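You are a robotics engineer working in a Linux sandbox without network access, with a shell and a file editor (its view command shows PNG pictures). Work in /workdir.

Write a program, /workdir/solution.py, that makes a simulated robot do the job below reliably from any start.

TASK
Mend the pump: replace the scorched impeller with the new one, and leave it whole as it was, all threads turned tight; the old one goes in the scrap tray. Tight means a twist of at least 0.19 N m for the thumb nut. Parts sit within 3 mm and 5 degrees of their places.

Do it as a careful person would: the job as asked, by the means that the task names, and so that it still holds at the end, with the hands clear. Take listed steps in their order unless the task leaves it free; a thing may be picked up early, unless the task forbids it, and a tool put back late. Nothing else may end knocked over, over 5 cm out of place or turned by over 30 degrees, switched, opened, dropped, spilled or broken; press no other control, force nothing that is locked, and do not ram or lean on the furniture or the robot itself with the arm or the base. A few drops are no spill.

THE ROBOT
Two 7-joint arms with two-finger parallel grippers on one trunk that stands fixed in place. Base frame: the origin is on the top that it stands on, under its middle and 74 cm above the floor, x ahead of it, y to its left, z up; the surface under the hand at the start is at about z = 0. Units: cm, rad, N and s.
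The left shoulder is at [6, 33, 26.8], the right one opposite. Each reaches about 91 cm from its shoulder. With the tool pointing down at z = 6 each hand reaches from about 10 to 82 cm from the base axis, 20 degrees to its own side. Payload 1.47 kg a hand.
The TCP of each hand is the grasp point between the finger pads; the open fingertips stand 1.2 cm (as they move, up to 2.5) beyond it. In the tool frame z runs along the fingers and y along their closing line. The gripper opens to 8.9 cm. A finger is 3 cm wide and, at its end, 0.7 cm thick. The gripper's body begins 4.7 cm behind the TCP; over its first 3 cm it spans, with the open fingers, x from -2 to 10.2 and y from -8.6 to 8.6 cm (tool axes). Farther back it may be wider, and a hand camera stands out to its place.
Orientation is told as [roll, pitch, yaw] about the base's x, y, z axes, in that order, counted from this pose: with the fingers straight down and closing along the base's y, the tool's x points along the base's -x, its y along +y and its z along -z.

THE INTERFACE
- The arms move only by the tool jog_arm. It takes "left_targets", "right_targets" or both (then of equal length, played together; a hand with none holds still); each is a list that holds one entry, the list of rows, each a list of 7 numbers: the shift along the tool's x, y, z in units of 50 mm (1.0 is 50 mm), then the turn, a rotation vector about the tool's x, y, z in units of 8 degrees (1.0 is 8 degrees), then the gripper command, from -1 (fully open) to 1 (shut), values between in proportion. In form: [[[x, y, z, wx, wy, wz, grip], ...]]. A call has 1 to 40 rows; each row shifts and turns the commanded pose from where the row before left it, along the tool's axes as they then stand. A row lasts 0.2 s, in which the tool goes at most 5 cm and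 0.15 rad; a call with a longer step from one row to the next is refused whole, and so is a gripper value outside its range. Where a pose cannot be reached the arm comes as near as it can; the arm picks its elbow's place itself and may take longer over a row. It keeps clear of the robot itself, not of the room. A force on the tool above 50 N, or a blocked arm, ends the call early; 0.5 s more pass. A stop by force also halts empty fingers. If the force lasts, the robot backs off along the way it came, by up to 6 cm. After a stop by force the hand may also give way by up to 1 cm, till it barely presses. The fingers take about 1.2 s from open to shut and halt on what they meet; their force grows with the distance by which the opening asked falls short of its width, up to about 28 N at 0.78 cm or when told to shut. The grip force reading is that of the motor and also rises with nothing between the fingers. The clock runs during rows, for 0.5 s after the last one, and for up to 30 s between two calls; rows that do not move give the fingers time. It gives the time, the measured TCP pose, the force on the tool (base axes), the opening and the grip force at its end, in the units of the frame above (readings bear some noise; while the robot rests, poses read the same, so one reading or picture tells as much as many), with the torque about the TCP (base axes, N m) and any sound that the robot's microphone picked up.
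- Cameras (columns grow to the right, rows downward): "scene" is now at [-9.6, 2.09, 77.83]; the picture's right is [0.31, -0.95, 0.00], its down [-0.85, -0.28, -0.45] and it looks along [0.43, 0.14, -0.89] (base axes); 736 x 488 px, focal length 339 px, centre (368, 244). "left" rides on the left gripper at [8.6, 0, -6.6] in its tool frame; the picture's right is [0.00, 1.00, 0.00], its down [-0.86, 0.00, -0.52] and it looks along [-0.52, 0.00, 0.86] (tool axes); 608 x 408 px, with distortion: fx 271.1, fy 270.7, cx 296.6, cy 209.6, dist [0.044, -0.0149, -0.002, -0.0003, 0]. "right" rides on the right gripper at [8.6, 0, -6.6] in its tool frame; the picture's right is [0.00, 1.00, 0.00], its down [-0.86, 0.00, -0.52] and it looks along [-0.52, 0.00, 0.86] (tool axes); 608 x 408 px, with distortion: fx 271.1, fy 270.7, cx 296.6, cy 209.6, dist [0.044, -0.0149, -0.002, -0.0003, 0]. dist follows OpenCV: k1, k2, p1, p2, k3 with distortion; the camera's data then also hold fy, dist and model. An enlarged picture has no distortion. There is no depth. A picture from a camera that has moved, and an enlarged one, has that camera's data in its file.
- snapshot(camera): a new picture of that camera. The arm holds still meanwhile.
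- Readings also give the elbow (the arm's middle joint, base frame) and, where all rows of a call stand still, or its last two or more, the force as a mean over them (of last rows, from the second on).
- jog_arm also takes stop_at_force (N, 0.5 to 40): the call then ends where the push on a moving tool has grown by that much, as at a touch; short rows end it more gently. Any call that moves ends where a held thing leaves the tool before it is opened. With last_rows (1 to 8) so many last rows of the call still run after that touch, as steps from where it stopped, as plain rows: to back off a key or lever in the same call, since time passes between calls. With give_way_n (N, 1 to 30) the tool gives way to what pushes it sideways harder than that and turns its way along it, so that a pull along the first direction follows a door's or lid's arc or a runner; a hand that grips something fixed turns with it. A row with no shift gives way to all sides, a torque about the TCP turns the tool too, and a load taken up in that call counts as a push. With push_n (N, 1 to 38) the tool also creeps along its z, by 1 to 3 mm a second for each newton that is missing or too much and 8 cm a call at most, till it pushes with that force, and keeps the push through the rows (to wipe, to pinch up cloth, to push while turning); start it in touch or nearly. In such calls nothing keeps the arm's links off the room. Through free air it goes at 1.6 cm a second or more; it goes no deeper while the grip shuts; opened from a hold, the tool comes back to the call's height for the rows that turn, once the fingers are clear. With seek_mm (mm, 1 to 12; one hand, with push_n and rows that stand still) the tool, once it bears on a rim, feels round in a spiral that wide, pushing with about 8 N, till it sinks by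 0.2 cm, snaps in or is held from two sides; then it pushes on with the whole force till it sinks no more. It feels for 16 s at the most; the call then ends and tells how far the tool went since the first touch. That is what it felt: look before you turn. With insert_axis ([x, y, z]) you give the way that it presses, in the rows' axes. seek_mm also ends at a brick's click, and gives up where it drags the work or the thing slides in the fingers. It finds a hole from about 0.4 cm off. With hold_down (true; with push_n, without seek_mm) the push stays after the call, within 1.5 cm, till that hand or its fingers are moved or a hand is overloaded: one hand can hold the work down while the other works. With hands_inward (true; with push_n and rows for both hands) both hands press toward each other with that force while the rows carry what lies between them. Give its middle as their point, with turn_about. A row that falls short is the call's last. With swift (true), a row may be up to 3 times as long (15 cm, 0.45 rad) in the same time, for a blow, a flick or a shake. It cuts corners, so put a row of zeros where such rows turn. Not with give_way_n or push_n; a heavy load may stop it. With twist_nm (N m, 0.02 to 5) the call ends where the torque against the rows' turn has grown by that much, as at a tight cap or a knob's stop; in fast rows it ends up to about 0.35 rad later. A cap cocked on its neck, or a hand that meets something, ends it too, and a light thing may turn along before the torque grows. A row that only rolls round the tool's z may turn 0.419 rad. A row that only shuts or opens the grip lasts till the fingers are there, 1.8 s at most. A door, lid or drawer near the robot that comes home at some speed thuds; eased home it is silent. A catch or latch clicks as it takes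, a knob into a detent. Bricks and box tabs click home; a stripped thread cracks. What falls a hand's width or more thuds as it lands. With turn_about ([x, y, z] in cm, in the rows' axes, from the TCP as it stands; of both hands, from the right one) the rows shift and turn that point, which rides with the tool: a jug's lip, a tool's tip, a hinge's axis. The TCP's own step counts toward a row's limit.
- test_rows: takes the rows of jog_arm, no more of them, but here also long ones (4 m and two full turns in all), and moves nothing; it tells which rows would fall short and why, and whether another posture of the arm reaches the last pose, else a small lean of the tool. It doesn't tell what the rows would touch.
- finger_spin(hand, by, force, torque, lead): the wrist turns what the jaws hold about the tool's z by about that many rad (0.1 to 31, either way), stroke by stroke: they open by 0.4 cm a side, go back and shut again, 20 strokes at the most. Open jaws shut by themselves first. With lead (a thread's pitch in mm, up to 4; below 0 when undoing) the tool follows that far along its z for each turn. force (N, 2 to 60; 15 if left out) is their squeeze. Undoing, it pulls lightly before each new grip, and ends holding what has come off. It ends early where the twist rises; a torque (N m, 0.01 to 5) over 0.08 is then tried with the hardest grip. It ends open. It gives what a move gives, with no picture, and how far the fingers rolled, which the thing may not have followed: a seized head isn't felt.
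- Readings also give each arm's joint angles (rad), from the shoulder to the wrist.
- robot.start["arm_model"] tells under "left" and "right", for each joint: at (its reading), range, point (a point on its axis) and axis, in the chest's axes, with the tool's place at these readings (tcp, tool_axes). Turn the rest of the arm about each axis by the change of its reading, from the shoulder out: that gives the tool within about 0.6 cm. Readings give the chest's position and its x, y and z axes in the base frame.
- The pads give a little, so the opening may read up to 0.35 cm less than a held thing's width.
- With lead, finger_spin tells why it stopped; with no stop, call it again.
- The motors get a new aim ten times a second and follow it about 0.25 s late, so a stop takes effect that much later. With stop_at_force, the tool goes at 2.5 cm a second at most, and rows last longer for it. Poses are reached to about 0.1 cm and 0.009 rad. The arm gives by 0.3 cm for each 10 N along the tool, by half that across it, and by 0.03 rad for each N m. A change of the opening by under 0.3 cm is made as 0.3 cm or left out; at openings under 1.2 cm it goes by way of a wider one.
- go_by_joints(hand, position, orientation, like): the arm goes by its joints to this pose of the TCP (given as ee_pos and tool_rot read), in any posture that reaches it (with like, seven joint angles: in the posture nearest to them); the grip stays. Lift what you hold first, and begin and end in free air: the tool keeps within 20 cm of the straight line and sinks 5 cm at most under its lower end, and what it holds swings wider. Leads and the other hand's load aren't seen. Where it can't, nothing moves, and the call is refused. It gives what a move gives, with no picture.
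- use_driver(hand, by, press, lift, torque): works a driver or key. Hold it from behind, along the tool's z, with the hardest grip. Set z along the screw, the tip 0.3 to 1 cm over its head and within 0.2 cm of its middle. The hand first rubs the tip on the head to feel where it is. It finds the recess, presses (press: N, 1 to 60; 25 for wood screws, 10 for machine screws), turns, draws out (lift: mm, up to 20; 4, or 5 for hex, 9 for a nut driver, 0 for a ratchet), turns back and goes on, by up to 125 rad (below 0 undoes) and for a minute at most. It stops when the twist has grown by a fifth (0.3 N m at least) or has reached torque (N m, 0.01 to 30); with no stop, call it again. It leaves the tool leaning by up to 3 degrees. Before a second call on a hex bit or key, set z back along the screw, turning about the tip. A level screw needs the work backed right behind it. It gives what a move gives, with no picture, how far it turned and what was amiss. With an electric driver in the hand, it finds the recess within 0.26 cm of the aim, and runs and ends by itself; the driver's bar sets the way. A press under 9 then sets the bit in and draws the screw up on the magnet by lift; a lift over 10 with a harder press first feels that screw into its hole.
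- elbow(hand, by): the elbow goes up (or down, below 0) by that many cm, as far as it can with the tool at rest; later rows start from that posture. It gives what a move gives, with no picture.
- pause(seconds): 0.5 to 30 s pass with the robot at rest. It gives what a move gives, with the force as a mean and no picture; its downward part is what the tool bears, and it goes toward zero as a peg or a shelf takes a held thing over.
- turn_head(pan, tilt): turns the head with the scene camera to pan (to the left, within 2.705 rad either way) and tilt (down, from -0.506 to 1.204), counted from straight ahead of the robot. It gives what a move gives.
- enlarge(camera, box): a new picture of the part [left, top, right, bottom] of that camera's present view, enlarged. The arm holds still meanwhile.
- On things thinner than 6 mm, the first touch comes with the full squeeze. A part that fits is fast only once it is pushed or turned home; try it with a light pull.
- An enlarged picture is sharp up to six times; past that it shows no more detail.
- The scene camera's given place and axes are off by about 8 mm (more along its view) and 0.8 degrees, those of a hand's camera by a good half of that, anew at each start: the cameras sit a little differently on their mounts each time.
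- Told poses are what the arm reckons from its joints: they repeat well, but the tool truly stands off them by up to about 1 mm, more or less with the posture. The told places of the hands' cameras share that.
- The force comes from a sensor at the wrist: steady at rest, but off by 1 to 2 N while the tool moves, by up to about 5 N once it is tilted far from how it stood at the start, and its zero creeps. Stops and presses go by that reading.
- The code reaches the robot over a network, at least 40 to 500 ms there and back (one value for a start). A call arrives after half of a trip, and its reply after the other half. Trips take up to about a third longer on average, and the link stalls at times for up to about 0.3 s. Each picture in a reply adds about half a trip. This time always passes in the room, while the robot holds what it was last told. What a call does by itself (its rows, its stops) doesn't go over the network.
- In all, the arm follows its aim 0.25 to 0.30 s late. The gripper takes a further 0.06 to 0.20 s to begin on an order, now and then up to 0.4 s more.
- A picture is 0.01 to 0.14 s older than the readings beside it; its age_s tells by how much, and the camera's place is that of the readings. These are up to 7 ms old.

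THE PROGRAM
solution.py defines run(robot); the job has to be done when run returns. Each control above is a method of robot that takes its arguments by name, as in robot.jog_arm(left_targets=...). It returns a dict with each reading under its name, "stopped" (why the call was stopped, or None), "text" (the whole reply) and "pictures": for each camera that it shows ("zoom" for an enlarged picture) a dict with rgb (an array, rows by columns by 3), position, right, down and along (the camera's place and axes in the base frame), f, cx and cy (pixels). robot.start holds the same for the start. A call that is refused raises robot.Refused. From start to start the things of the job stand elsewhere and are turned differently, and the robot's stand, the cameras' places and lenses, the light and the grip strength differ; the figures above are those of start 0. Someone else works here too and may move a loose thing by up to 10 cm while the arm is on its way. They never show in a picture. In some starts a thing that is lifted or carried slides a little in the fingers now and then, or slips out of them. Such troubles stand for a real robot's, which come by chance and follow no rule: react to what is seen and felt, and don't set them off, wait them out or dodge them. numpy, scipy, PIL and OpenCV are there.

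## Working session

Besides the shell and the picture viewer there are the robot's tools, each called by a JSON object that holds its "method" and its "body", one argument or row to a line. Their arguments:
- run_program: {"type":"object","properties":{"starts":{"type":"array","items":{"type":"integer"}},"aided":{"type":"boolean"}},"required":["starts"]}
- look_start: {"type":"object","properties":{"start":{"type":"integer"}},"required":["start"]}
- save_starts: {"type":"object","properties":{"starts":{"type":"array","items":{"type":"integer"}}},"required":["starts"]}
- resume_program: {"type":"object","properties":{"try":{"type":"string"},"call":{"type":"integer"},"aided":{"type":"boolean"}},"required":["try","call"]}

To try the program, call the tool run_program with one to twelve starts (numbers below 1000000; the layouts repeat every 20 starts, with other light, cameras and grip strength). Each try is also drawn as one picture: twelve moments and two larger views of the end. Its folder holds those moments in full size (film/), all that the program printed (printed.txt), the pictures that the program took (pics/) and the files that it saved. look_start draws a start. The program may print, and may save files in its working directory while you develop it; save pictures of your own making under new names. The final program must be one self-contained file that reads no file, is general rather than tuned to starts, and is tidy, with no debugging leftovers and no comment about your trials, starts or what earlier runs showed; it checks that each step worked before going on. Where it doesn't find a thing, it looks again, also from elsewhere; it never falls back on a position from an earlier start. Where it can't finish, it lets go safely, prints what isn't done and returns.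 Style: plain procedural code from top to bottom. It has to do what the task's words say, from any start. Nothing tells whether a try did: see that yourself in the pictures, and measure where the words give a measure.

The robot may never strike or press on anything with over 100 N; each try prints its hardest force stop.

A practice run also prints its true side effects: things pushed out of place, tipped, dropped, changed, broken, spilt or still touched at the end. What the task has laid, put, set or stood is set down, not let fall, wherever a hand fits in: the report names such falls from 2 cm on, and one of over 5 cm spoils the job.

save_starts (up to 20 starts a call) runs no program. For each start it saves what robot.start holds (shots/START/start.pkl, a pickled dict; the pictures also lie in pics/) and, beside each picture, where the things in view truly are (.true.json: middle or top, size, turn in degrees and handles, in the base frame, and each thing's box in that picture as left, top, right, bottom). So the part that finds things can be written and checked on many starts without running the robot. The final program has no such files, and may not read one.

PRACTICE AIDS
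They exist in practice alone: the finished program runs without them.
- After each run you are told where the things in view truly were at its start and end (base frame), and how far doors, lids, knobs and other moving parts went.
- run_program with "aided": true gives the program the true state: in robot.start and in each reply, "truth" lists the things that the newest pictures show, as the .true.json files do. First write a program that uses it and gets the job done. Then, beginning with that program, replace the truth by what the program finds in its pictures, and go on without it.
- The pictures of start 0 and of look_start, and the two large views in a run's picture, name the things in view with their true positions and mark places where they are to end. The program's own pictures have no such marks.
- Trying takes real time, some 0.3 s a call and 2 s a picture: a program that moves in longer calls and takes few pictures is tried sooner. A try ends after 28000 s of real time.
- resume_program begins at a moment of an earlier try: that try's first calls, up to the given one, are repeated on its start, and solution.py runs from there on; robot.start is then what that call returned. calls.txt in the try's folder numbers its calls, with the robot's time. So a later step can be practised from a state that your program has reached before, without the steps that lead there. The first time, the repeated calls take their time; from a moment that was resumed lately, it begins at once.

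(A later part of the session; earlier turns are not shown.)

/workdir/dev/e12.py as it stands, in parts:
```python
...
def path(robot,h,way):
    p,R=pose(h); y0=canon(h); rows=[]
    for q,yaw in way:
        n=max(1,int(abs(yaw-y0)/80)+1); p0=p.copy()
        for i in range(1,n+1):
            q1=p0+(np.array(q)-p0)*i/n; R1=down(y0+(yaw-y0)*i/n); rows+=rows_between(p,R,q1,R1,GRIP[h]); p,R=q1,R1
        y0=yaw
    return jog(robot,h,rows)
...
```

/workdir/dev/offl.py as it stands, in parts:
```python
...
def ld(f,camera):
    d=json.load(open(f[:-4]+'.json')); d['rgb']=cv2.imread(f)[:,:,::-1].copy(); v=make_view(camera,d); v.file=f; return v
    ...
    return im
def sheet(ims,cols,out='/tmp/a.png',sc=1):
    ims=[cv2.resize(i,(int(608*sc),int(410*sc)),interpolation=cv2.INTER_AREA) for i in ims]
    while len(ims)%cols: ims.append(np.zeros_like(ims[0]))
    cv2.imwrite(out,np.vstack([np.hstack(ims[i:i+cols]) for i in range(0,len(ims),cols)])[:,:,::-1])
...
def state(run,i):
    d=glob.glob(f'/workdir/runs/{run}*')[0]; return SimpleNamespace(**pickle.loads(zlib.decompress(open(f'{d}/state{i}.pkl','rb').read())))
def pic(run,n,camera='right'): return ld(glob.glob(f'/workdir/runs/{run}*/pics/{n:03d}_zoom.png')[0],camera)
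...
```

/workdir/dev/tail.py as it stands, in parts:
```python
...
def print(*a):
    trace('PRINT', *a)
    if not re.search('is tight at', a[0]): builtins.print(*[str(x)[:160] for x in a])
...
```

{"method": "run_program", "body": {
  "starts": [200,201,209,212,300,304,307,311,314,315,316,319]
}}

```text
start 200: the program ran to its end; ended at 1013 s after 492 calls; force stops 0; side effects: none; picture: runs/035_start200/film.png
truly, at the start (base frame, cm): new impeller middle [24.5, 10.9, 1.8], turned -118.0 degrees; pump cover middle [19.6, 2.6, 11.4], turned -90.0 degrees; thumb nut middle [23.7, 3.0, 11.3], turned -90.0 degrees; thumb nut middle [16.3, 7.7, 11.3], turned -90.0 degrees; thumb nut middle [15.5, -1.3, 11.3], turned -90.0 degrees; scrap top [25.6, 27.5, 0.4], turned -99.0 degrees; pump leaflet middle [51.0, 6.3, 13.3], turned -81.0 degrees; copper elbow middle [36.5, 50.0, 1.4], turned 130.0 degrees; masking tape middle [56.0, 42.0, 1.3], turned -65.0 degrees
truly, at the end (base frame, cm): pump cover middle [19.6, 2.6, 11.4], turned -90.0 degrees; thumb nut middle [23.7, 3.0, 11.3], turned -132.0 degrees; thumb nut middle [16.3, 7.7, 11.3], turned -110.0 degrees; thumb nut middle [15.5, -1.3, 11.3], turned -122.0 degrees; scorched impeller middle [25.4, 27.5, 2.2], turned -89.0 degrees; scrap top [25.6, 27.5, 0.4], turned -99.0 degrees; tool box lid middle [55.4, -46.0, 16.7], turned to -0.0 degrees (shut 0.0, open 105.0); tool box middle [55.5, -46.0, 6.2], turned -88.0 degrees; chiller plate middle [25.5, -51.4, 1.5], turned 0.0 degrees
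truly, parts that move: tool box lid turns from 0 (shut) to 105 (open) degrees: -0 at the start, -0 to -0 on the way, -0 at the end
The pump is mended and the old impeller lies in the scrap tray.

start 201: the program ran to its end; ended at 906 s after 548 calls; force stops 0; side effects: none; picture: runs/035_start201/film.png
truly, at the start (base frame, cm): new impeller middle [15.2, 11.1, 1.8], turned 125.0 degrees; pump cover middle [24.6, 7.5, 11.4], turned -90.0 degrees; thumb nut middle [28.7, 8.0, 11.3], turned -90.0 degrees; thumb nut middle [21.3, 12.7, 11.3], turned -90.0 degrees; thumb nut middle [20.5, 3.7, 11.3], turned -90.0 degrees; scrap top [32.5, 25.7, 0.4], turned 125.0 degrees; pump leaflet middle [62.5, 5.7, 13.3], turned -89.0 degrees; scrap tray middle [32.5, 25.7, 1.3], turned 125.0 degrees; outlet fitting middle [5.5, 59.0, 1.4], turned -3.0 degrees
truly, at the end (base frame, cm): pump cover middle [24.7, 7.6, 11.4], turned -90.0 degrees; thumb nut middle [41.6, -8.1, 1.7], turned -108.0 degrees; thumb nut middle [21.3, 12.7, 11.3], turned -81.0 degrees; thumb nut middle [20.5, 3.7, 11.3], turned -152.0 degrees; scorched impeller middle [32.9, 25.5, 2.2], turned -92.0 degrees; scrap top [32.5, 25.7, 0.4], turned 125.0 degrees; tool box lid middle [60.4, -41.0, 16.7], turned to -0.0 degrees (shut 0.0, open 105.0); tool box middle [60.5, -41.0, 6.2], turned -88.0 degrees; chiller plate middle [30.5, -46.4, 1.5], turned 0.0 degrees; chiller plate middle [30.5, -54.6, 1.5], turned 0.0 degrees
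truly, parts that move: tool box lid turns from 0 (shut) to 105 (open) degrees: -0 at the start, -0 to -0 on the way, -0 at the end
The second thumb nut has slipped out of the hand.
Stopped: the third thumb nut could not be picked up. Not done: run the third thumb nut down; tighten the first thumb nut; tighten the second thumb nut; tighten

start 209: the program ran to its end; ended at 1060 s after 564 calls; force stops 0; side effects: none; picture: runs/035_start209/film.png
truly, at the start (base frame, cm): new impeller middle [36.7, -4.7, 1.8], turned 89.0 degrees; thrust bush middle [28.5, 8.0, 10.8], turned -90.0 degrees; pump cover middle [29.6, 7.6, 11.4], turned -90.0 degrees; thumb nut middle [33.7, 8.0, 11.3], turned -90.0 degrees; thumb nut middle [26.3, 12.7, 11.3], turned -90.0 degrees; thumb nut middle [25.5, 3.7, 11.3], turned -90.0 degrees; scorched impeller middle [28.5, 8.0, 8.4], turned -90.0 degrees; scrap top [33.2, 43.9, 0.4], turned -95.0 degrees; pump leaflet middle [54.1, 12.3, 13.3], turned -91.0 degrees; scrap tray middle [33.2, 43.9, 1.3], turned -95.0 degrees; copper elbow middle [46.5, 55.0, 1.4], turned 130.0 degrees
truly, at the end (base frame, cm): new impeller middle [28.5, 8.0, 8.4], turned 107.0 degrees; pump cover middle [29.6, 7.6, 11.4], turned -90.0 degrees; thumb nut middle [33.7, 8.0, 11.3], turned -139.0 degrees; thumb nut middle [26.3, 12.7, 11.3], turned 112.0 degrees; thumb nut middle [25.5, 3.7, 11.3], turned -134.0 degrees; scorched impeller middle [34.5, 43.4, 2.2], turned -51.0 degrees; scrap top [33.2, 43.9, 0.4], turned -95.0 degrees; tool box lid middle [65.4, -41.0, 16.7], turned to -0.0 degrees (shut 0.0, open 105.0); chiller plate middle [35.5, -46.4, 1.5], turned 0.0 degrees; tool box middle [65.5, -41.0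, 6.2], turned -88.0 degrees; chiller plate middle [35.5, -54.6, 1.5], turned 0.0 degrees
truly, parts that move: tool box lid turns from 0 (shut) to 105 (open) degrees: -0 at the start, -0 to -0 on the way, -0 at the end
The first thumb nut has slipped out of the hand.
The first thumb nut has slipped out of the hand.
The first thumb nut has slipped out of the hand.
The pump is mended and the old impeller lies in the scrap tray.

start 212: the program ran to its end; ended at 975 s after 563 calls; force stops 0; side effects: none; picture: runs/035_start212/film.png
truly, at the start (base frame, cm): new impeller middle [38.8, 0.7, 1.8], turned 75.0 degrees; pump cover middle [29.6, 17.5, 11.4], turned -90.0 degrees; thumb nut middle [33.7, 18.0, 11.3], turned -90.0 degrees; thumb nut middle [26.3, 22.7, 11.3], turned -90.0 degrees; thumb nut middle [25.5, 13.7, 11.3], turned -90.0 degrees; scrap tray middle [20.5, 49.8, 1.3], turned -117.0 degrees; pump leaflet middle [61.6, 21.2, 13.3], turned -92.0 degrees; copper elbow middle [46.5, 65.0, 1.4], turned 130.0 degrees; tool box lid middle [65.4, -31.0, 16.7], turned to -0.0 degrees (shut 0.0, open 105.0); masking tape middle [66.0, 57.0, 1.3], turned -65.0 degrees
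truly, at the end (base frame, cm): pump cover middle [29.6, 17.6, 11.4], turned -89.0 degrees; thumb nut middle [33.7, 18.0, 11.3], turned -136.0 degrees; thumb nut middle [26.3, 22.7, 11.3], turned -62.0 degrees; thumb nut middle [25.5, 13.7, 11.3], turned -140.0 degrees; scorched impeller middle [22.3, 50.4, 2.2], turned 0.0 degrees; tool box lid middle [65.4, -31.0, 16.7], turned to -0.0 degrees (shut 0.0, open 105.0); chiller plate middle [35.5, -36.4, 1.5], turned 0.0 degrees; chiller plate middle [35.5, -44.6, 1.5], turned 0.0 degrees; plate rest middle [35.5, -48.7, 0.6], turned -90.0 degrees; tool box middle [65.5, -31.0, 6.2], turned -88.0 degrees
truly, parts that move: tool box lid turns from 0 (shut) to 105 (open) degrees: -0 at the start, -0 to -0 on the way, -0 at the end
The pump is mended and the old impeller lies in the scrap tray.

start 300: the program ran to its end; ended at 833 s after 458 calls; force stops 0; side effects: none; picture: runs/035_start300/film.png
truly, at the start (base frame, cm): new impeller middle [24.5, 10.9, 1.8], turned -118.0 degrees; pump cover middle [19.6, 2.6, 11.4], turned -90.0 degrees; thumb nut middle [23.7, 3.0, 11.3], turned -90.0 degrees; thumb nut middle [16.3, 7.7, 11.3], turned -90.0 degrees; thumb nut middle [15.5, -1.3, 11.3], turned -90.0 degrees; scrap top [25.6, 27.4, 0.4], turned -99.0 degrees; pump leaflet middle [51.0, 6.3, 13.3], turned -81.0 degrees; copper elbow middle [36.5, 50.0, 1.4], turned 130.0 degrees; masking tape middle [56.0, 42.0, 1.3], turned -65.0 degrees; scrap tray middle [25.6, 27.4, 1.3], turned -99.0 degrees
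truly, at the end (base frame, cm): pump cover middle [19.6, 2.6, 11.4], turned -90.0 degrees; thumb nut middle [30.6, -18.9, 1.2], turned -132.0 degrees; thumb nut middle [16.3, 7.7, 11.3], turned -30.0 degrees; thumb nut middle [15.5, -1.3, 11.3], turned -137.0 degrees; scorched impeller middle [25.8, 27.2, 2.2], turned -89.0 degrees; scrap top [25.6, 27.4, 0.4], turned -99.0 degrees; tool box lid middle [55.4, -46.0, 16.7], turned to -0.0 degrees (shut 0.0, open 105.0); tool box middle [55.5, -46.0, 6.2], turned -88.0 degrees; chiller plate middle [25.5, -51.4, 1.5], turned 0.0 degrees
truly, parts that move: tool box lid turns from 0 (shut) to 105 (open) degrees: -0 at the start, -0 to -0 on the way, -0 at the end
Stopped: there is no room to set the third thumb nut down. Not done: run the third thumb nut down; tighten the first thumb nut; tighten the second thumb nut; ti

start 304: the program ran to its end; ended at 777 s after 394 calls; force stops 11, the hardest at 59 N; side effects: none; picture: runs/035_start304/film.png
truly, at the start (base frame, cm): new impeller middle [23.8, 3.8, 1.8], turned 110.0 degrees; thrust bush middle [23.5, 23.0, 10.8], turned -90.0 degrees; pump cover middle [24.6, 22.5, 11.4], turned -90.0 degrees; thumb nut middle [28.7, 23.0, 11.3], turned -90.0 degrees; thumb nut middle [21.3, 27.7, 11.3], turned -90.0 degrees; thumb nut middle [20.5, 18.7, 11.3], turned -90.0 degrees; scrap top [22.1, 46.8, 0.4], turned -115.0 degrees; pump leaflet middle [48.8, 25.9, 13.3], turned -84.0 degrees; tool box lid middle [60.4, -26.0, 16.7], turned to -0.0 degrees (shut 0.0, open 105.0); scrap tray middle [22.1, 46.8, 1.3], turned -115.0 degrees
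truly, at the end (base frame, cm): new impeller middle [22.4, 4.3, 1.8], turned 104.0 degrees; thrust bush middle [19.3, -22.4, 0.6], turned 175.0 degrees; pump cover middle [11.4, 6.2, 2.4], turned 118.0 degrees; thumb nut middle [8.1, -19.3, 1.7], turned 51.0 degrees; thumb nut middle [19.0, -0.9, 1.7], turned 1.0 degrees; thumb nut middle [15.8, -3.0, 1.1], turned 52.0 degrees; scorched impeller middle [13.6, -26.5, 1.8], turned -133.0 degrees; scrap top [22.1, 46.8, 0.4], turned -115.0 degrees; tool box lid middle [60.4, -26.2, 16.7], turned to -0.0 degrees (shut 0.0, open 105.0); chiller plate middle [30.5, -31.5, 1.5], turned 1.0 degrees; chiller plate middle [30.5, -39.6, 1.5], turned 0.0 degrees; tool box middle [60.5, -26.2, 6.2], turned -88.0 degrees; plate rest middle [30.5, -43.7, 0.6], turned -90.0 degrees; pump leaflet middle [29.2, -7.1, 13.9], turned -145.0 degrees
truly, parts that move: tool box lid turns from 0 (shut) to 105 (open) degrees: -0 at the start, -0 to -0 on the way, -0 at the end
Stopped: no hand can get at the old impeller. Not done: lay the old impeller in the scrap tray; fit the new impeller; fit the thrust bush; fit the cover; run th

start 307: the program ran to its end; ended at 1095 s after 515 calls; force stops 0; side effects: none; picture: runs/035_start307/film.png
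truly, at the start (base frame, cm): new impeller middle [21.8, -9.5, 1.8], turned 154.0 degrees; pump cover middle [19.6, 2.6, 11.4], turned -90.0 degrees; thumb nut middle [23.7, 3.0, 11.3], turned -90.0 degrees; thumb nut middle [16.3, 7.7, 11.3], turned -90.0 degrees; thumb nut middle [15.5, -1.3, 11.3], turned -90.0 degrees; scrap top [31.3, 30.8, 0.4], turned -83.0 degrees; pump leaflet middle [54.1, 1.3, 13.3], turned -91.0 degrees; scrap tray middle [31.3, 30.8, 1.3], turned -83.0 degrees; copper elbow middle [36.5, 50.0, 1.4], turned 130.0 degrees; masking tape middle [56.0, 42.0, 1.3], turned -65.0 degrees
truly, at the end (base frame, cm): pump cover middle [17.7, 1.4, 12.0], turned 160.0 degrees; thumb nut middle [31.4, -21.0, 1.7], turned -22.0 degrees; thumb nut middle [31.4, -12.5, 1.7], turned -16.0 degrees; thumb nut middle [34.2, 15.3, 1.7], turned -30.0 degrees; scorched impeller middle [32.1, 31.0, 2.2], turned -94.0 degrees; scrap top [31.3, 30.8, 0.4], turned -83.0 degrees; tool box lid middle [55.4, -46.0, 16.7], turned to -0.0 degrees (shut 0.0, open 105.0); tool box middle [55.5, -46.0, 6.2], turned -88.0 degrees; chiller plate middle [25.5, -51.4, 1.5], turned 0.0 degrees
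truly, parts that move: tool box lid turns from 0 (shut) to 105 (open) degrees: -0 at the start, -0 to -0 on the way, -0 at the end
The cover has slipped out of the hand.
Stopped: the cover was not found. Not done: fit the cover; run the first thumb nut down; run the second thumb nut down; run the third thumb nut down; tighten th

start 311: the program ran to its end; ended at 479 s after 295 calls; force stops 0; side effects: none; picture: runs/035_start311/film.png
truly, at the start (base frame, cm): new impeller middle [33.7, 2.8, 1.8], turned 134.0 degrees; pump cover middle [19.6, 7.6, 11.4], turned -90.0 degrees; thumb nut middle [23.7, 8.0, 11.3], turned -90.0 degrees; thumb nut middle [16.3, 12.7, 11.3], turned -90.0 degrees; thumb nut middle [15.5, 3.7, 11.3], turned -90.0 degrees; scrap top [29.7, 38.4, 0.4], turned -88.0 degrees; pump leaflet middle [51.9, 12.0, 13.3], turned -91.0 degrees; scrap tray middle [29.7, 38.4, 1.3], turned -88.0 degrees; copper elbow middle [36.5, 55.0, 1.4], turned 130.0 degrees; masking tape middle [56.0, 47.0, 1.3], turned -65.0 degrees
truly, at the end (base frame, cm): new impeller middle [33.7, 2.8, 1.8], turned 134.0 degrees; thrust bush middle [18.5, 8.0, 10.8], turned -90.0 degrees; pump cover middle [12.8, -6.0, 2.4], turned -100.0 degrees; thumb nut middle [32.2, -15.4, 1.7], turned -6.0 degrees; thumb nut middle [25.0, -11.2, 1.7], turned 0.0 degrees; thumb nut middle [31.5, 23.3, 1.7], turned -12.0 degrees; scorched impeller middle [18.5, 8.0, 8.4], turned -90.0 degrees; scrap top [29.7, 38.4, 0.4], turned -88.0 degrees; tool box lid middle [55.4, -41.0, 16.7], turned to -0.0 degrees (shut 0.0, open 105.0); tool box middle [55.5, -41.0, 6.2], turned -88.0 degrees; chiller plate middle [25.5, -46.4, 1.5], turned 0.0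 degrees
truly, parts that move: tool box lid turns from 0 (shut) to 105 (open) degrees: -0 at the start, -0 to -0 on the way, -0 at the end
Stopped: there is no room to set the cover down. Not done: take off the cover; take off the thrust bush; lay the old impeller in the scrap tray; fit the new imp

start 314: the program ran to its end; ended at 652 s after 373 calls; force stops 0; side effects: none; picture: runs/035_start314/film.png
truly, at the start (base frame, cm): new impeller middle [31.9, -9.5, 1.8], turned -111.0 degrees; thrust bush middle [28.5, 3.0, 10.8], turned -90.0 degrees; pump cover middle [29.6, 2.6, 11.4], turned -90.0 degrees; thumb nut middle [33.7, 3.0, 11.3], turned -90.0 degrees; thumb nut middle [26.3, 7.7, 11.3], turned -90.0 degrees; thumb nut middle [25.5, -1.3, 11.3], turned -90.0 degrees; scrap top [37.7, 17.9, 0.4], turned 132.0 degrees; scrap tray middle [37.7, 17.9, 1.3], turned 132.0 degrees; pump leaflet middle [65.5, 3.8, 13.3], turned -87.0 degrees
truly, at the end (base frame, cm): new impeller middle [31.9, -9.5, 1.8], turned -111.0 degrees; thrust bush middle [42.7, -11.1, 0.8], turned -68.0 degrees; pump cover middle [34.0, -26.3, 2.4], turned -134.0 degrees; thumb nut middle [22.0, 22.3, 1.7], turned 41.0 degrees; thumb nut middle [44.3, -9.7, 1.7], turned -5.0 degrees; thumb nut middle [12.2, 15.3, 1.7], turned 50.0 degrees; scorched impeller middle [28.5, 3.0, 8.4], turned -90.0 degrees; scrap top [37.7, 17.9, 0.4], turned 132.0 degrees; tool box lid middle [65.4, -46.0, 16.7], turned to -0.0 degrees (shut 0.0, open 105.0); chiller plate middle [35.5, -51.4, 1.5], turned 0.0 degrees; tool box middle [65.5, -46.0, 6.2], turned -88.0 degrees
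truly, parts that move: tool box lid turns from 0 (shut) to 105 (open) degrees: -0 at the start, -0 to -0 on the way, -0 at the end
The thrust bush has slipped out of the hand.
Stopped: the thrust bush was not found. Not done: take off the thrust bush; lay the old impeller in the scrap tray; fit the new impeller; fit the thrust bush; f

start 315: the program ran to its end; ended at 1032 s after 493 calls; force stops 0; side effects: none; picture: runs/035_start315/film.png
truly, at the start (base frame, cm): new impeller middle [18.6, 1.8, 1.8], turned -59.0 degrees; pump cover middle [29.6, 12.5, 11.4], turned -90.0 degrees; thumb nut middle [33.7, 13.0, 11.3], turned -90.0 degrees; thumb nut middle [26.3, 17.7, 11.3], turned -90.0 degrees; thumb nut middle [25.5, 8.7, 11.3], turned -90.0 degrees; scrap top [23.4, 42.6, 0.4], turned -76.0 degrees; pump leaflet middle [57.2, 14.8, 13.3], turned -79.0 degrees; copper elbow middle [46.5, 60.0, 1.4], turned 130.0 degrees; scrap tray middle [23.4, 42.6, 1.3], turned -76.0 degrees
truly, at the end (base frame, cm): pump cover middle [29.6, 12.6, 11.4], turned -90.0 degrees; thumb nut middle [33.7, 13.0, 11.3], turned -136.0 degrees; thumb nut middle [26.3, 17.7, 11.3], turned -103.0 degrees; thumb nut middle [25.5, 8.7, 11.3], turned -135.0 degrees; scorched impeller middle [22.4, 40.5, 2.2], turned 81.0 degrees; scrap top [23.4, 42.6, 0.4], turned -76.0 degrees; tool box lid middle [65.4, -36.0, 16.7], turned to -0.0 degrees (shut 0.0, open 105.0); chiller plate middle [35.5, -41.4, 1.5], turned 0.0 degrees; chiller plate middle [35.5, -49.6, 1.5], turned 0.0 degrees; tool box middle [65.5, -36.0, 6.2], turned -88.0 degrees; plate rest middle [35.5, -53.7, 0.6], turned -90.0 degrees
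truly, parts that move: tool box lid turns from 0 (shut) to 105 (open) degrees: -0 at the start, -0 to -0 on the way, -0 at the end
The pump is mended and the old impeller lies in the scrap tray.

start 316: the program ran to its end; ended at 943 s after 572 calls; force stops 0; side effects: none; picture: runs/035_start316/film.png
truly, at the start (base frame, cm): new impeller middle [21.8, -5.7, 1.8], turned 55.0 degrees; pump cover middle [29.6, 7.5, 11.4], turned -90.0 degrees; thumb nut middle [33.7, 8.0, 11.3], turned -90.0 degrees; thumb nut middle [26.3, 12.7, 11.3], turned -90.0 degrees; thumb nut middle [25.5, 3.7, 11.3], turned -90.0 degrees; pump leaflet middle [62.3, 8.5, 13.3], turned -76.0 degrees; copper elbow middle [46.5, 55.0, 1.4], turned 130.0 degrees; masking tape middle [66.0, 47.0, 1.3], turned -65.0 degrees; scrap tray middle [26.5, 43.9, 1.3], turned -96.0 degrees
truly, at the end (base frame, cm): pump cover middle [29.6, 7.6, 11.4], turned -90.0 degrees; thumb nut middle [33.7, 8.0, 11.3], turned -139.0 degrees; thumb nut middle [26.3, 12.7, 11.3], turned -137.0 degrees; thumb nut middle [25.5, 3.7, 11.3], turned -142.0 degrees; scorched impeller middle [27.0, 43.0, 2.2], turned -62.0 degrees; scrap top [26.5, 43.9, 0.4], turned -96.0 degrees; tool box lid middle [65.4, -41.0, 16.7], turned to -0.0 degrees (shut 0.0, open 105.0); chiller plate middle [35.5, -46.4, 1.5], turned 0.0 degrees; tool box middle [65.5, -41.0, 6.2], turned -88.0 degrees; chiller plate middle [35.5, -54.6, 1.5], turned 0.0 degrees
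truly, parts that move: tool box lid turns from 0 (shut) to 105 (open) degrees: -0 at the start, -0 to -0 on the way, -0 at the end
The pump is mended and the old impeller lies in the scrap tray.

start 319: the program ran to its end; ended at 574 s after 371 calls; force stops 0; side effects: none; picture: runs/035_start319/film.png
truly, at the start (base frame, cm): new impeller middle [34.2, -6.7, 1.8], turned 83.0 degrees; thrust bush middle [28.5, 18.0, 10.8], turned -90.0 degrees; pump cover middle [29.6, 17.5, 11.4], turned -90.0 degrees; thumb nut middle [33.7, 18.0, 11.3], turned -90.0 degrees; thumb nut middle [26.3, 22.7, 11.3], turned -90.0 degrees; thumb nut middle [25.5, 13.7, 11.3], turned -90.0 degrees; scrap top [27.8, 47.6, 0.4], turned -103.0 degrees; pump leaflet middle [53.0, 14.8, 13.3], turned -95.0 degrees; scrap tray middle [27.8, 47.6, 1.3], turned -103.0 degrees; copper elbow middle [46.5, 65.0, 1.4], turned 130.0 degrees
truly, at the end (base frame, cm): new impeller middle [30.1, -8.2, 1.8], turned 114.0 degrees; thrust bush middle [19.9, -7.8, 0.5], turned -66.0 degrees; pump cover middle [43.0, -21.9, 2.4], turned -138.0 degrees; thumb nut middle [8.9, 14.7, 1.7], turned 8.0 degrees; thumb nut middle [18.2, 0.4, 1.7], turned 30.0 degrees; thumb nut middle [26.1, -2.3, 1.7], turned 17.0 degrees; scorched impeller middle [27.5, 47.6, 2.2], turned -15.0 degrees; scrap top [27.8, 47.6, 0.4], turned -103.0 degrees; tool box lid middle [65.4, -31.0, 16.7], turned to -0.0 degrees (shut 0.0, open 105.0); chiller plate middle [35.5, -36.4, 1.5], turned 0.0 degrees; chiller plate middle [35.5, -44.6, 1.5], turned 0.0 degrees; plate rest middle [35.5, -48.7, 0.6], turned -90.0 degrees; tool box middle [65.5, -31.0, 6.2], turned -88.0 degrees
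truly, parts that move: tool box lid turns from 0 (shut) to 105 (open) degrees: -0 at the start, -0 to -0 on the way, -0 at the end
Stopped: the new impeller could not be picked up. Not done: fit the new impeller; fit the thrust bush; fit the cover; run the first thumb nut down; run the seco
```

```bash
cd /workdir; L(){ grep -v -E '\] (pull|arc|undone|stroke) ' runs/035_start$1/log.txt | cut -c1-170; }; echo 304; L 304 | sed -n '14,200p'
```

```text
304
[260 443s] bare [ 38.   -15.75   0.  ] 0.69
[263 447s] bare [ 8.25 14.25  0.  ] 0.71
[266 452s] bare [ 34.5 -18.    0. ] 0.69
[269 456s] bare [12.   10.25  0.  ] 0.69
[272 460s] bare [ 40.   -12.25   0.  ] 0.71
[275 463s] bare [ 40.75 -18.75   0.  ] 0.69
[278 465s] bare [ 35.25 -12.75   0.  ] 0.68
[281 468s] bare [ 30.5  -19.25   0.  ] 0.69
[284 470s] bare [41.5 -8.5  0. ] 0.67
[287 475s] bare [12.5   6.25  0.  ] 0.83
[293 486s] sight cover [  12.61    6.29    0.   -151.7 ] 0.81 0.43
[293 486s] ===== 5 take off the thrust bush tests 65
[296 490s] sight thrust bush [23.53 22.97 10.28  0.  ] 0.8 0.62
[303 501s] bare [38.25 -7.75  0.  ] 1.0
[309 513s] sight thrust bush [ 38.3   -7.76  -0.   -64.44] 0.92 0.94
[309 513s] ===== 6 lay the old impeller in the scrap tray tests 67
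[323 545s] sight old impeller [23.58 23.04  6.55  0.  ] 0.78 0.9
[330 560s] bare [ 32.25 -15.25   0.  ] 1.0
[336 571s] sight old impeller [ 32.21 -15.26  -0.   -38.72] 0.94 0.96
[341 594s] STOP stopped in row 22 (left hand): the force on the tool passed its limit at 50 N (the readings are from after the stop); the commanded pose is now the measur
[343 594s] sight old impeller [ 29.71 -15.26  -0.8  -38.72] 0.0 0.0
[347 598s] sight old impeller [ 30.61 -16.54   0.19 -38.72] 0.88 1.0
[349 604s] STOP stopped in row 5 (left hand): the force on the tool passed its limit at 58 N (the readings are from after the stop); the commanded pose is now the measure
[354 633s] STOP stopped in row 32 (left hand): the force on the tool passed its limit at 58 N (the readings are from after the stop); the commanded pose is now the measur
[359 659s] STOP stopped in row 25 (left hand): the force on the tool passed its limit at 59 N (the readings are from after the stop); the commanded pose is now the measur
[365 690s] STOP stopped in row 30 (left hand): the force on the tool passed its limit at 50 N (the readings are from after the stop); the commanded pose is now the measur
[371 723s] STOP stopped in row 29 (left hand): the force on the tool passed its limit at 50 N (the readings are from after the stop); the commanded pose is now the measur
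[376 743s] STOP stopped in row 13 (right hand): the force on the tool passed its limit at 55 N (the readings are from after the stop); the commanded pose is now the measu
[380 750s] STOP stopped in row 13 (right hand): the force on the tool passed its limit at 55 N (the readings are from after the stop); the commanded pose is now the measu
[384 758s] STOP stopped in row 12 (right hand): the force on the tool passed its limit at 55 N (the readings are from after the stop); the commanded pose is now the measu
[388 765s] STOP stopped in row 14 (right hand): the force on the tool passed its limit at 58 N (the readings are from after the stop); the commanded pose is now the measu
[392 773s] STOP stopped in row 12 (right hand): the force on the tool passed its limit at 54 N (the readings are from after the stop); the commanded pose is now the measu
[392 773s] PRINT Stopped: no hand can get at the old impeller. Not done: lay the old impeller in the scrap tray; fit the new impeller; fit the thrust bush; fit the cover;
```

View /workdir/runs/035_start304/film.png

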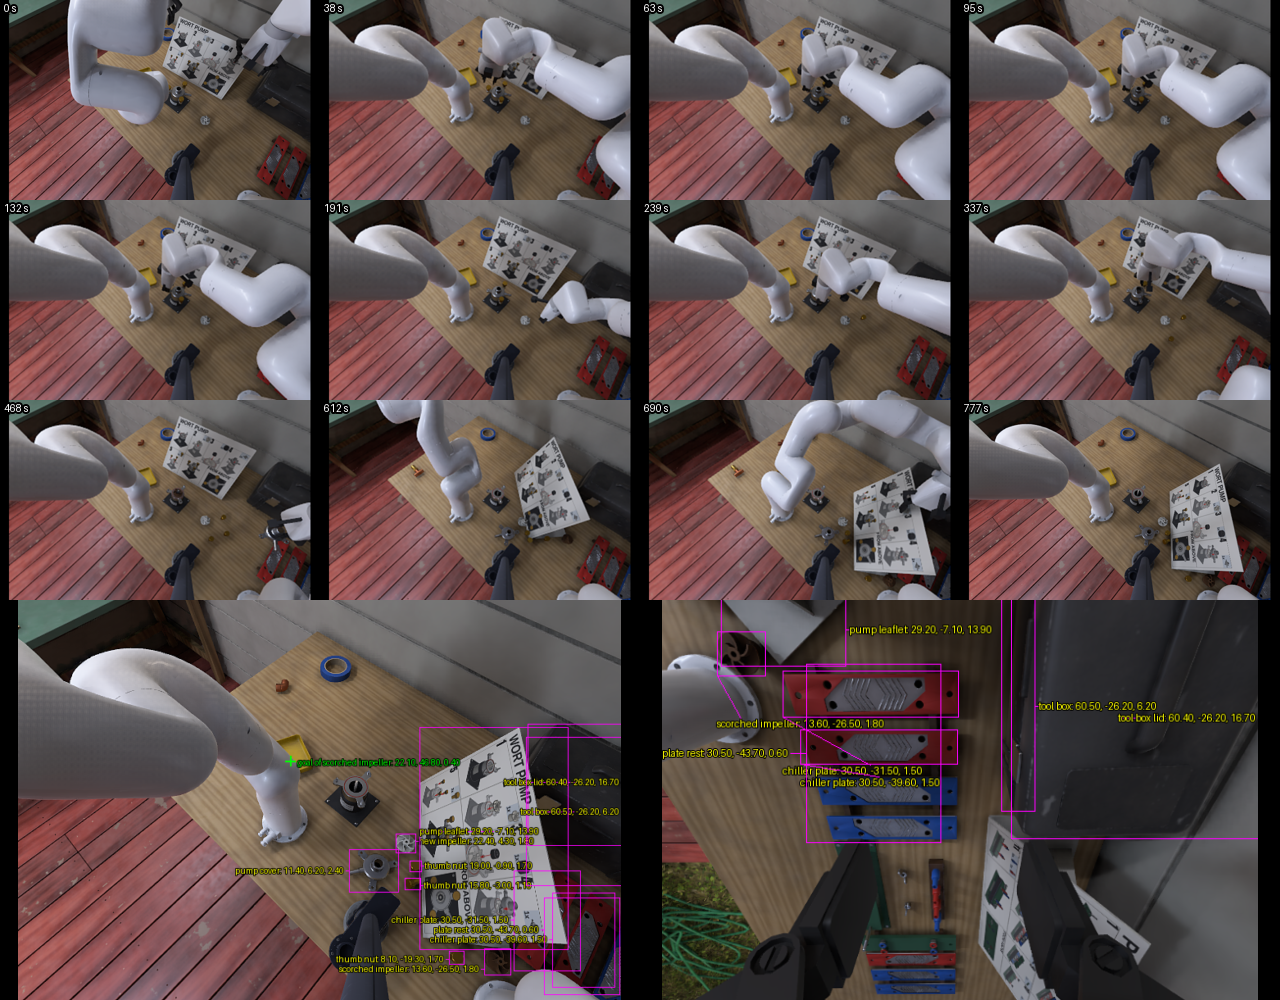

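```bash
cd /workdir; L(){ grep -v -E '\] (pull|arc|undone|stroke) ' runs/035_start$1/log.txt | cut -c1-150; }; echo 201; L 201 | sed -n '/===== 11/,$p' | grep -v twists; echo; echo 300;  L 300 | sed -n '/===== 12/,$p'; echo; echo 319;  L 319 | sed -n '/===== 7/,$p'
```

```text
201
[434 732s] ===== 11 run the second thumb nut down tests 87
[437 735s] sight second thumb nut [ 40.62  -2.79   0.   161.69] 0.67 1.0
[440 737s] sight second thumb nut [ 40.65  -2.8    0.   161.69] 0.69 1.0
[445 748s] hold second thumb nut [-0.04 -0.09  0.4 ] 0.0 0.85
[448 754s] down second thumb nut (0, 0) [0.08 0.02 0.02] [0.8 0.  0.3]
[476 832s] snug True 0.12
[476 832s] ===== 12 run the third thumb nut down tests 89
[479 835s] sight third thumb nut [ 36.13  -9.96  -0.   125.95] 0.71 1.0
[482 837s] sight third thumb nut [ 36.14  -9.95   0.   125.95] 0.73 1.0
[489 847s] sight third thumb nut [ 37.52 -10.96  -0.   125.95] 0.04 0.0
[494 849s] sight third thumb nut [ 39.77  -8.45  -0.   125.95] 0.65 1.0
[497 852s] sight third thumb nut [ 38.92  -8.56   0.   125.95] 0.52 1.0
[504 862s] sight third thumb nut [ 40.06  -8.33  -0.   125.95] 0.5 0.99
[505 862s] lying 598 1.55 0.03
[509 864s] sight third thumb nut [ 40.32  -8.23  -0.   125.95] 0.58 0.99
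[512 866s] sight third thumb nut [ 39.46  -8.36   0.   125.95] 0.46 0.99
[515 869s] sight third thumb nut [ 40.28  -8.28  -0.   125.95] 0.65 0.97
[518 871s] sight third thumb nut [ 39.44  -8.34  -0.   125.95] 0.52 0.99
[525 881s] sight third thumb nut [ 40.72  -8.17  -0.   125.95] 0.52 0.99
[528 883s] sight third thumb nut [ 39.95  -8.18  -0.   125.95] 0.29 0.99
[531 886s] sight third thumb nut [ 40.83  -8.16  -0.   125.95] 0.54 1.0
[534 888s] sight third thumb nut [ 39.97  -8.2    0.   125.95] 0.44 0.97
[537 890s] sight third thumb nut [ 40.82  -8.13  -0.   125.95] 0.6 0.99
[540 893s] sight third thumb nut [ 39.98  -8.19   0.   125.95] 0.42 0.97
[543 895s] sight third thumb nut [ 40.84  -8.15  -0.   125.95] 0.58 0.99
[546 898s] sight third thumb nut [ 39.96  -8.19   0.   125.95] 0.48 0.99
[546 898s] PRINT Stopped: the third thumb nut could not be picked up. Not done: run the third thumb nut down; tighten the first thumb nut; tighten the

300
[412 761s] ===== 12 run the third thumb nut down tests 73
[415 763s] sight third thumb nut [ 8.4  17.52  0.   83.36] 0.88 1.0
[418 768s] sight third thumb nut [ 8.3  17.52  0.   83.36] 0.62 1.0
[425 778s] sight third thumb nut [ 7.28 16.84  0.   83.36] 0.0 0.0
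[430 780s] TEXT right hand out of reach, approached as far as the arm can: row 5 (row 5: the arm would meet the other arm; short by 0.4 cm and 0.07 ra
[431 780s] sight third thumb nut [12.84 23.54  0.   83.36] 0.4 0.92
[432 780s] lying 755 2.91 0.48
[437 787s] stand up [14.17 23.75  1.25] 45.19 180 45
[442 800s] PRINT Stopped: there is no room to set the third thumb nut down. Not done: run the third thumb nut down; tighten the first thumb nut; tight
[454 827s] sight third thumb nut [ 29.42 -17.64  -0.   -43.3 ] 0.52 0.9

319
[291 486s] ===== 7 fit the new impeller tests 63
[292 494s] TEXT left hand out of reach, approached as far as the arm can: row 34 (row 34: the arm would meet the robot's body; short by 3.0 cm and 0.0
[296 502s] sight new impeller [32.36 -7.43 -0.   -0.  ] 0.28 0.71
[300 504s] sight new impeller [30.17 -8.06  0.    0.  ] 0.89 1.0
[303 506s] sight new impeller [30.1  -8.01  0.    0.  ] 0.88 1.0
[309 511s] sight new impeller [30.14 -8.1   0.   -0.  ] 0.92 1.0
[312 513s] sight new impeller [30.15 -8.05  0.   -0.  ] 0.88 1.0
[318 519s] sight new impeller [30.14 -8.11  0.   -0.  ] 0.9 1.0
[321 521s] sight new impeller [30.13 -8.1   0.   -0.  ] 0.85 1.0
[327 527s] sight new impeller [30.15 -8.12  0.   -0.  ] 0.92 1.0
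[330 529s] sight new impeller [30.12 -8.1   0.   -0.  ] 0.87 1.0
[336 534s] sight new impeller [30.15 -8.14  0.   -0.  ] 0.91 1.0
[339 536s] sight new impeller [30.11 -8.09  0.    0.  ] 0.89 1.0
[345 543s] sight new impeller [30.15 -8.12  0.    0.  ] 0.92 1.0
[348 545s] sight new impeller [30.16 -8.11  0.   -0.  ] 0.88 1.0
[354 552s] sight new impeller [30.13 -8.14  0.    0.  ] 0.91 1.0
[357 554s] sight new impeller [30.13 -8.1   0.    0.  ] 0.88 1.0
[363 562s] sight new impeller [30.14 -8.14  0.    0.  ] 0.93 1.0
[366 564s] sight new impeller [30.13 -8.09  0.   -0.  ] 0.88 1.0
[369 569s] PRINT Stopped: the new impeller could not be picked up. Not done: fit the new impeller; fit the thrust bush; fit the cover; run the first t
```

```bash
cd /workdir; L(){ grep -v -E '\] (pull|arc|undone|stroke) ' runs/035_start$1/log.txt | cut -c1-150; }; echo 307; L 307 | sed -n '/===== 9/,$p' | head -14; echo; echo 314;  L 314 | sed -n '/===== 5/,$p' | head -24; echo; echo 209; L 209 | grep -B2 -A7 SLIP
```

```text
307
[335 624s] ===== 9 fit the cover tests 71
[338 627s] sight cover [35.23 -0.49  0.   26.84] 0.66 0.61
[342 630s] sight cover [35.22 -0.55 -0.   26.69] 0.65 0.43
[347 641s] hold cover [ 0.02 -0.04  0.06] 0.24 0.58
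[349 646s] down cover (0, 0) [0.1  0.04 1.7 ] [ 0.4  1.2 -3.5]
[350 653s] seek 0.5 [0.07 0.24 1.52] [ 0.1  0.6 -2.1]
[352 655s] hold cover [-0.01  0.02 -0.21] -0.37 0.36
[354 660s] down cover (0.25, 0) [ 0.04 -0.21  1.76] [ 0.2  0.1 -2.8]
[355 666s] seek 0.5 [ 0.08 -0.69  0.74] [ 0.6 -0.4 -2.9]
[357 668s] hold cover [-0.04 -0.01  0.14] -0.6 0.41
[359 672s] down cover (-0.25, 0) [-0.02  0.29  1.96] [ 0.3  0.  -3.1]
[360 689s] seek 0.5 [-0.06 -0.49  0.65] [ 0.1 -0.4 -1.7]
[362 691s] hold cover [ 0.06 -0.04  0.07] 1.71 0.43
[365 698s] down cover (0, 0.25) [-0.25 -0.06  1.47] [ 0.4  0.1 -2.8]

314
[237 401s] ===== 5 take off the thrust bush tests 56
[240 405s] sight thrust bush [28.42  2.99 10.28 -0.  ] 0.79 0.74
[246 416s] STOP stopped in row 14 (right hand): the held thing left the tool; the commanded pose is now the measured one
[246 416s] TEXT heard: thud
[246 416s] SLIP at [40.1  -8.77 22.94] width 0.0
[246 416s] PRINT The thrust bush has slipped out of the hand.
[251 420s] sight thrust bush [ 42.   -10.21   0.     0.  ] 0.32 0.44
[255 422s] sight thrust bush [ 42.34 -11.     0.    -0.  ] 0.33 0.82
[258 425s] sight thrust bush [32.99 -2.07  0.    0.  ] 0.41 0.69
[262 428s] sight thrust bush [ 42.61 -10.83   0.     0.  ] 0.36 0.83
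[265 430s] sight thrust bush [38.47  4.93  0.    0.  ] 0.01 0.0
[271 436s] sight thrust bush [ 42.45 -11.16  -0.    -0.  ] 0.41 0.97
[278 453s] sight thrust bush [63.09 43.23 -0.3   0.  ] 0.3 0.0
[287 478s] sight thrust bush [ 42.44 -11.16  -0.    -0.  ] 0.46 0.94
[290 483s] TEXT right hand out of reach, approached as far as the arm can: row 16 (row 16: the arm would meet the other arm; short by 2.1 cm and 0.035
[291 483s] sight thrust bush [-2.06 30.75 -0.    0.  ] 0.12 0.0
[297 494s] sight thrust bush [35.4  -0.59 -0.    0.  ] 0.02 0.0
[300 497s] sight thrust bush [ 42.38 -11.05  -0.    -0.  ] 0.39 0.97
[308 522s] sight thrust bush [21.91 46.14 -0.63  0.  ] 0.07 0.0
[313 537s] sight thrust bush [23.64  8.21  0.    0.  ] 0.49 0.78
[323 563s] sight thrust bush [37.09 -7.25 -0.    0.  ] 0.05 0.0
[326 565s] sight thrust bush [ 42.38 -11.03   0.    -0.  ] 0.33 0.82
[334 580s] sight thrust bush [61.16 41.98  0.23  0.  ] 0.35 1.0
[337 582s] sight thrust bush [61.04 43.29  0.67  0.  ] 0.28 1.0

209
[362 645s] STOP stopped in row 12 (right hand): the held thing left the tool; the commanded pose is now the measured one
[362 645s] TEXT heard: thud
[362 645s] SLIP at [27.09 -0.47 20.64] width 0.0
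[362 645s] PRINT The first thumb nut has slipped out of the hand.
[367 649s] sight first thumb nut [ 26.77  -2.99  -0.   132.26] 0.29 1.0
[368 649s] lying 611 1.33 0.01
[372 652s] sight first thumb nut [ 27.13  -3.6    0.   132.26] 0.65 1.0
[372 652s] FOUND first thumb nut bench [27.13 -3.6   0.  ] False
[372 652s] ===== 10 run the first thumb nut down tests 76
[375 654s] sight first thumb nut [ 27.15  -3.59   0.   132.26] 0.73 1.0
--
[382 670s] STOP stopped in row 6 (right hand): the held thing left the tool; the commanded pose is now the measured one
[382 670s] TEXT heard: thud
[382 670s] SLIP at [27.23 -2.79 20.48] width 0.0
[382 670s] PRINT The first thumb nut has slipped out of the hand.
[387 674s] sight first thumb nut [ 27.25  -3.47  -0.   132.26] 0.77 1.0
[387 674s] FOUND first thumb nut bench [27.25 -3.47  0.  ] False
[387 674s] ===== 10 run the first thumb nut down tests 79
[390 676s] sight first thumb nut [ 27.22  -3.48   0.   132.26] 0.77 1.0
[393 679s] sight first thumb nut [ 27.31  -3.53  -0.   132.26] 0.85 1.0
[396 685s] SLIP at [27.31 -3.53  7.6 ] width 2.38
[396 685s] PRINT The first thumb nut has slipped out of the hand.
[401 690s] sight first thumb nut [ 27.19  -3.6   -0.   132.26] 0.79 1.0
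[401 690s] FOUND first thumb nut bench [27.19 -3.6   0.  ] False
[401 690s] ===== 10 run the first thumb nut down tests 82
[404 692s] sight first thumb nut [ 27.18  -3.59  -0.   132.26] 0.79 1.0
[407 694s] sight first thumb nut [ 27.19  -3.65  -0.   132.26] 0.79 1.0
[412 707s] hold first thumb nut [-0.05  0.06 -0.01] -0.0 0.79
```

```bash
cd /workdir; cat > dev/at.py <<'P'
# at.py run time... : prints the picture file taken nearest each robot time / call number
import sys,glob,re
run=glob.glob(f'/workdir/runs/{sys.argv[1]}*')[0]
print(open(run+'/calls.txt').read()[:600])
P
python dev/at.py 035_start201; grep -n -E '^ *(48[0-9]|49[0-9]|50[0-5])\b' runs/035_start201/calls.txt | cut -c1-140; ls runs/035_start201/pics | grep png | tail -30 | tr '\n' ' '; cat runs/035_start201/pics/$(ls runs/035_start201/pics | grep json | tail -1) | head -c 900
```

```text
1 6.2 s jog_arm
2 7.7 s go_by_joints
3 7.9 s enlarge
4 11.6 s jog_arm
5 11.7 s enlarge
6 13.4 s jog_arm
7 13.6 s enlarge
8 15.3 s jog_arm
9 15.5 s enlarge
10 17.3 s jog_arm
11 17.5 s enlarge
12 20.7 s jog_arm
13 20.9 s enlarge
14 24.4 s jog_arm
15 24.6 s enlarge
16 25.9 s enlarge
17 26.2 s test_rows
18 26.4 s test_rows
19 26.6 s test_rows
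20 26.8 s test_rows
21 26.9 s test_rows
22 27.1 s test_rows
23 27.2 s test_rows
24 27.4 s test_rows
25 27.6 s test_rows
26 27.8 s test_rows
27 27.9 s test_rows
28 28.1 s test_rows
29 28.3 s test_rows
30 28.4 s test_rows
31 28.6 s test_rows
32 28.8 s test_rows
480:480 835.2 s test_rows
481:481 837.2 s jog_arm
482:482 837.4 s enlarge
483:483 840.6 s jog_arm
484:484 842.1 s jog_arm
485:485 843.6 s jog_arm
486:486 844.8 s jog_arm
487:487 845.0 s test_rows
488:488 846.9 s jog_arm
489:489 847.1 s enlarge
490:490 847.4 s enlarge
491:491 847.6 s enlarge
492:492 848.0 s test_rows
493:493 849.3 s jog_arm
494:494 849.5 s enlarge
495:495 849.8 s test_rows
496:496 851.7 s jog_arm
497:497 851.9 s enlarge
498:498 855.2 s jog_arm
499:499 856.7 s jog_arm
500:500 858.2 s jog_arm
501:501 859.5 s jog_arm
502:502 859.6 s test_rows
503:503 861.5 s jog_arm
504:504 861.7 s enlarge
505:505 862.0 s enlarge
431_zoom.png 438_zoom.png 442_zoom.png 445_zoom.png 450_zoom.png 487_zoom.png 490_zoom.png 496_zoom.png 532_zoom.png 535_zoom.png 542_zoom.png 543_zoom.png 544_zoom.png 547_zoom.png 550_zoom.png 557_zoom.png 558_zoom.png 559_zoom.png 562_zoom.png 565_zoom.png 568_zoom.png 571_zoom.png 579_zoom.png 582_zoom.png 585_zoom.png 588_zoom.png 591_zoom.png 594_zoom.png 597_zoom.png 600_zoom.png {"position": [32.14, -8.99, 17.12], "right": [-0.1055, 0.9944, 0.0007], "down": [0.8528, 0.0901, 0.5145], "along": [0.5115, 0.0549, -0.8576], "f": 940.9, "cx": 288.8, "cy": 220.3, "age_s": 0.04}
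```

```bash
cd /workdir; rm dev/at.py; cat > dev/pics.py <<'P'
# pics.py cols scale run:call,call ... -> /tmp/a.png
import sys,glob,cv2,numpy as np
def files(run):
    d=glob.glob(f'/workdir/runs/{run}*')[0]
    calls=[int(l.split()[0]) for l in open(d+'/calls.txt') if 'enlarge' in l]
    fs=sorted(glob.glob(d+'/pics/*_zoom.png'),key=lambda f:int(f.split('/')[-1].split('_')[0]))
    return dict(zip(calls[-len(fs):],fs))
if __name__=='__main__':
    cols,sc=int(sys.argv[1]),float(sys.argv[2]); ims=[]
    for a in sys.argv[3:]:
        run,cs=a.split(':'); F=files(run)
        for c in cs.split(','):
            k=min(F,key=lambda k:abs(k-int(c)))
            im=cv2.resize(cv2.imread(F[k]),(int(608*sc),int(408*sc)),interpolation=cv2.INTER_AREA)
            cv2.putText(im,f'{run[-3:]}:{k}',(3,14),0,0.5,(0,255,255),1); ims.append(im)
    while len(ims)%cols: ims.append(ims[0]*0)
    cv2.imwrite('/tmp/a.png',np.vstack([np.hstack(ims[i:i+cols]) for i in range(0,len(ims),cols)]))
P
cat >> dev/offl.py <<'P'
sys.path.insert(0,'/workdir/dev'); from pics import files
def at(run,c,camera='right'): return ld(files(run)[c],camera)
P
python dev/pics.py 4 0.56 035_start201:482,489,494,497 035_start300:418,425,431,432 035_start314:251,255,262,271 035_start319:300,303,309,312 035_start209:367,372,375,387
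```

```text
(no output)
```

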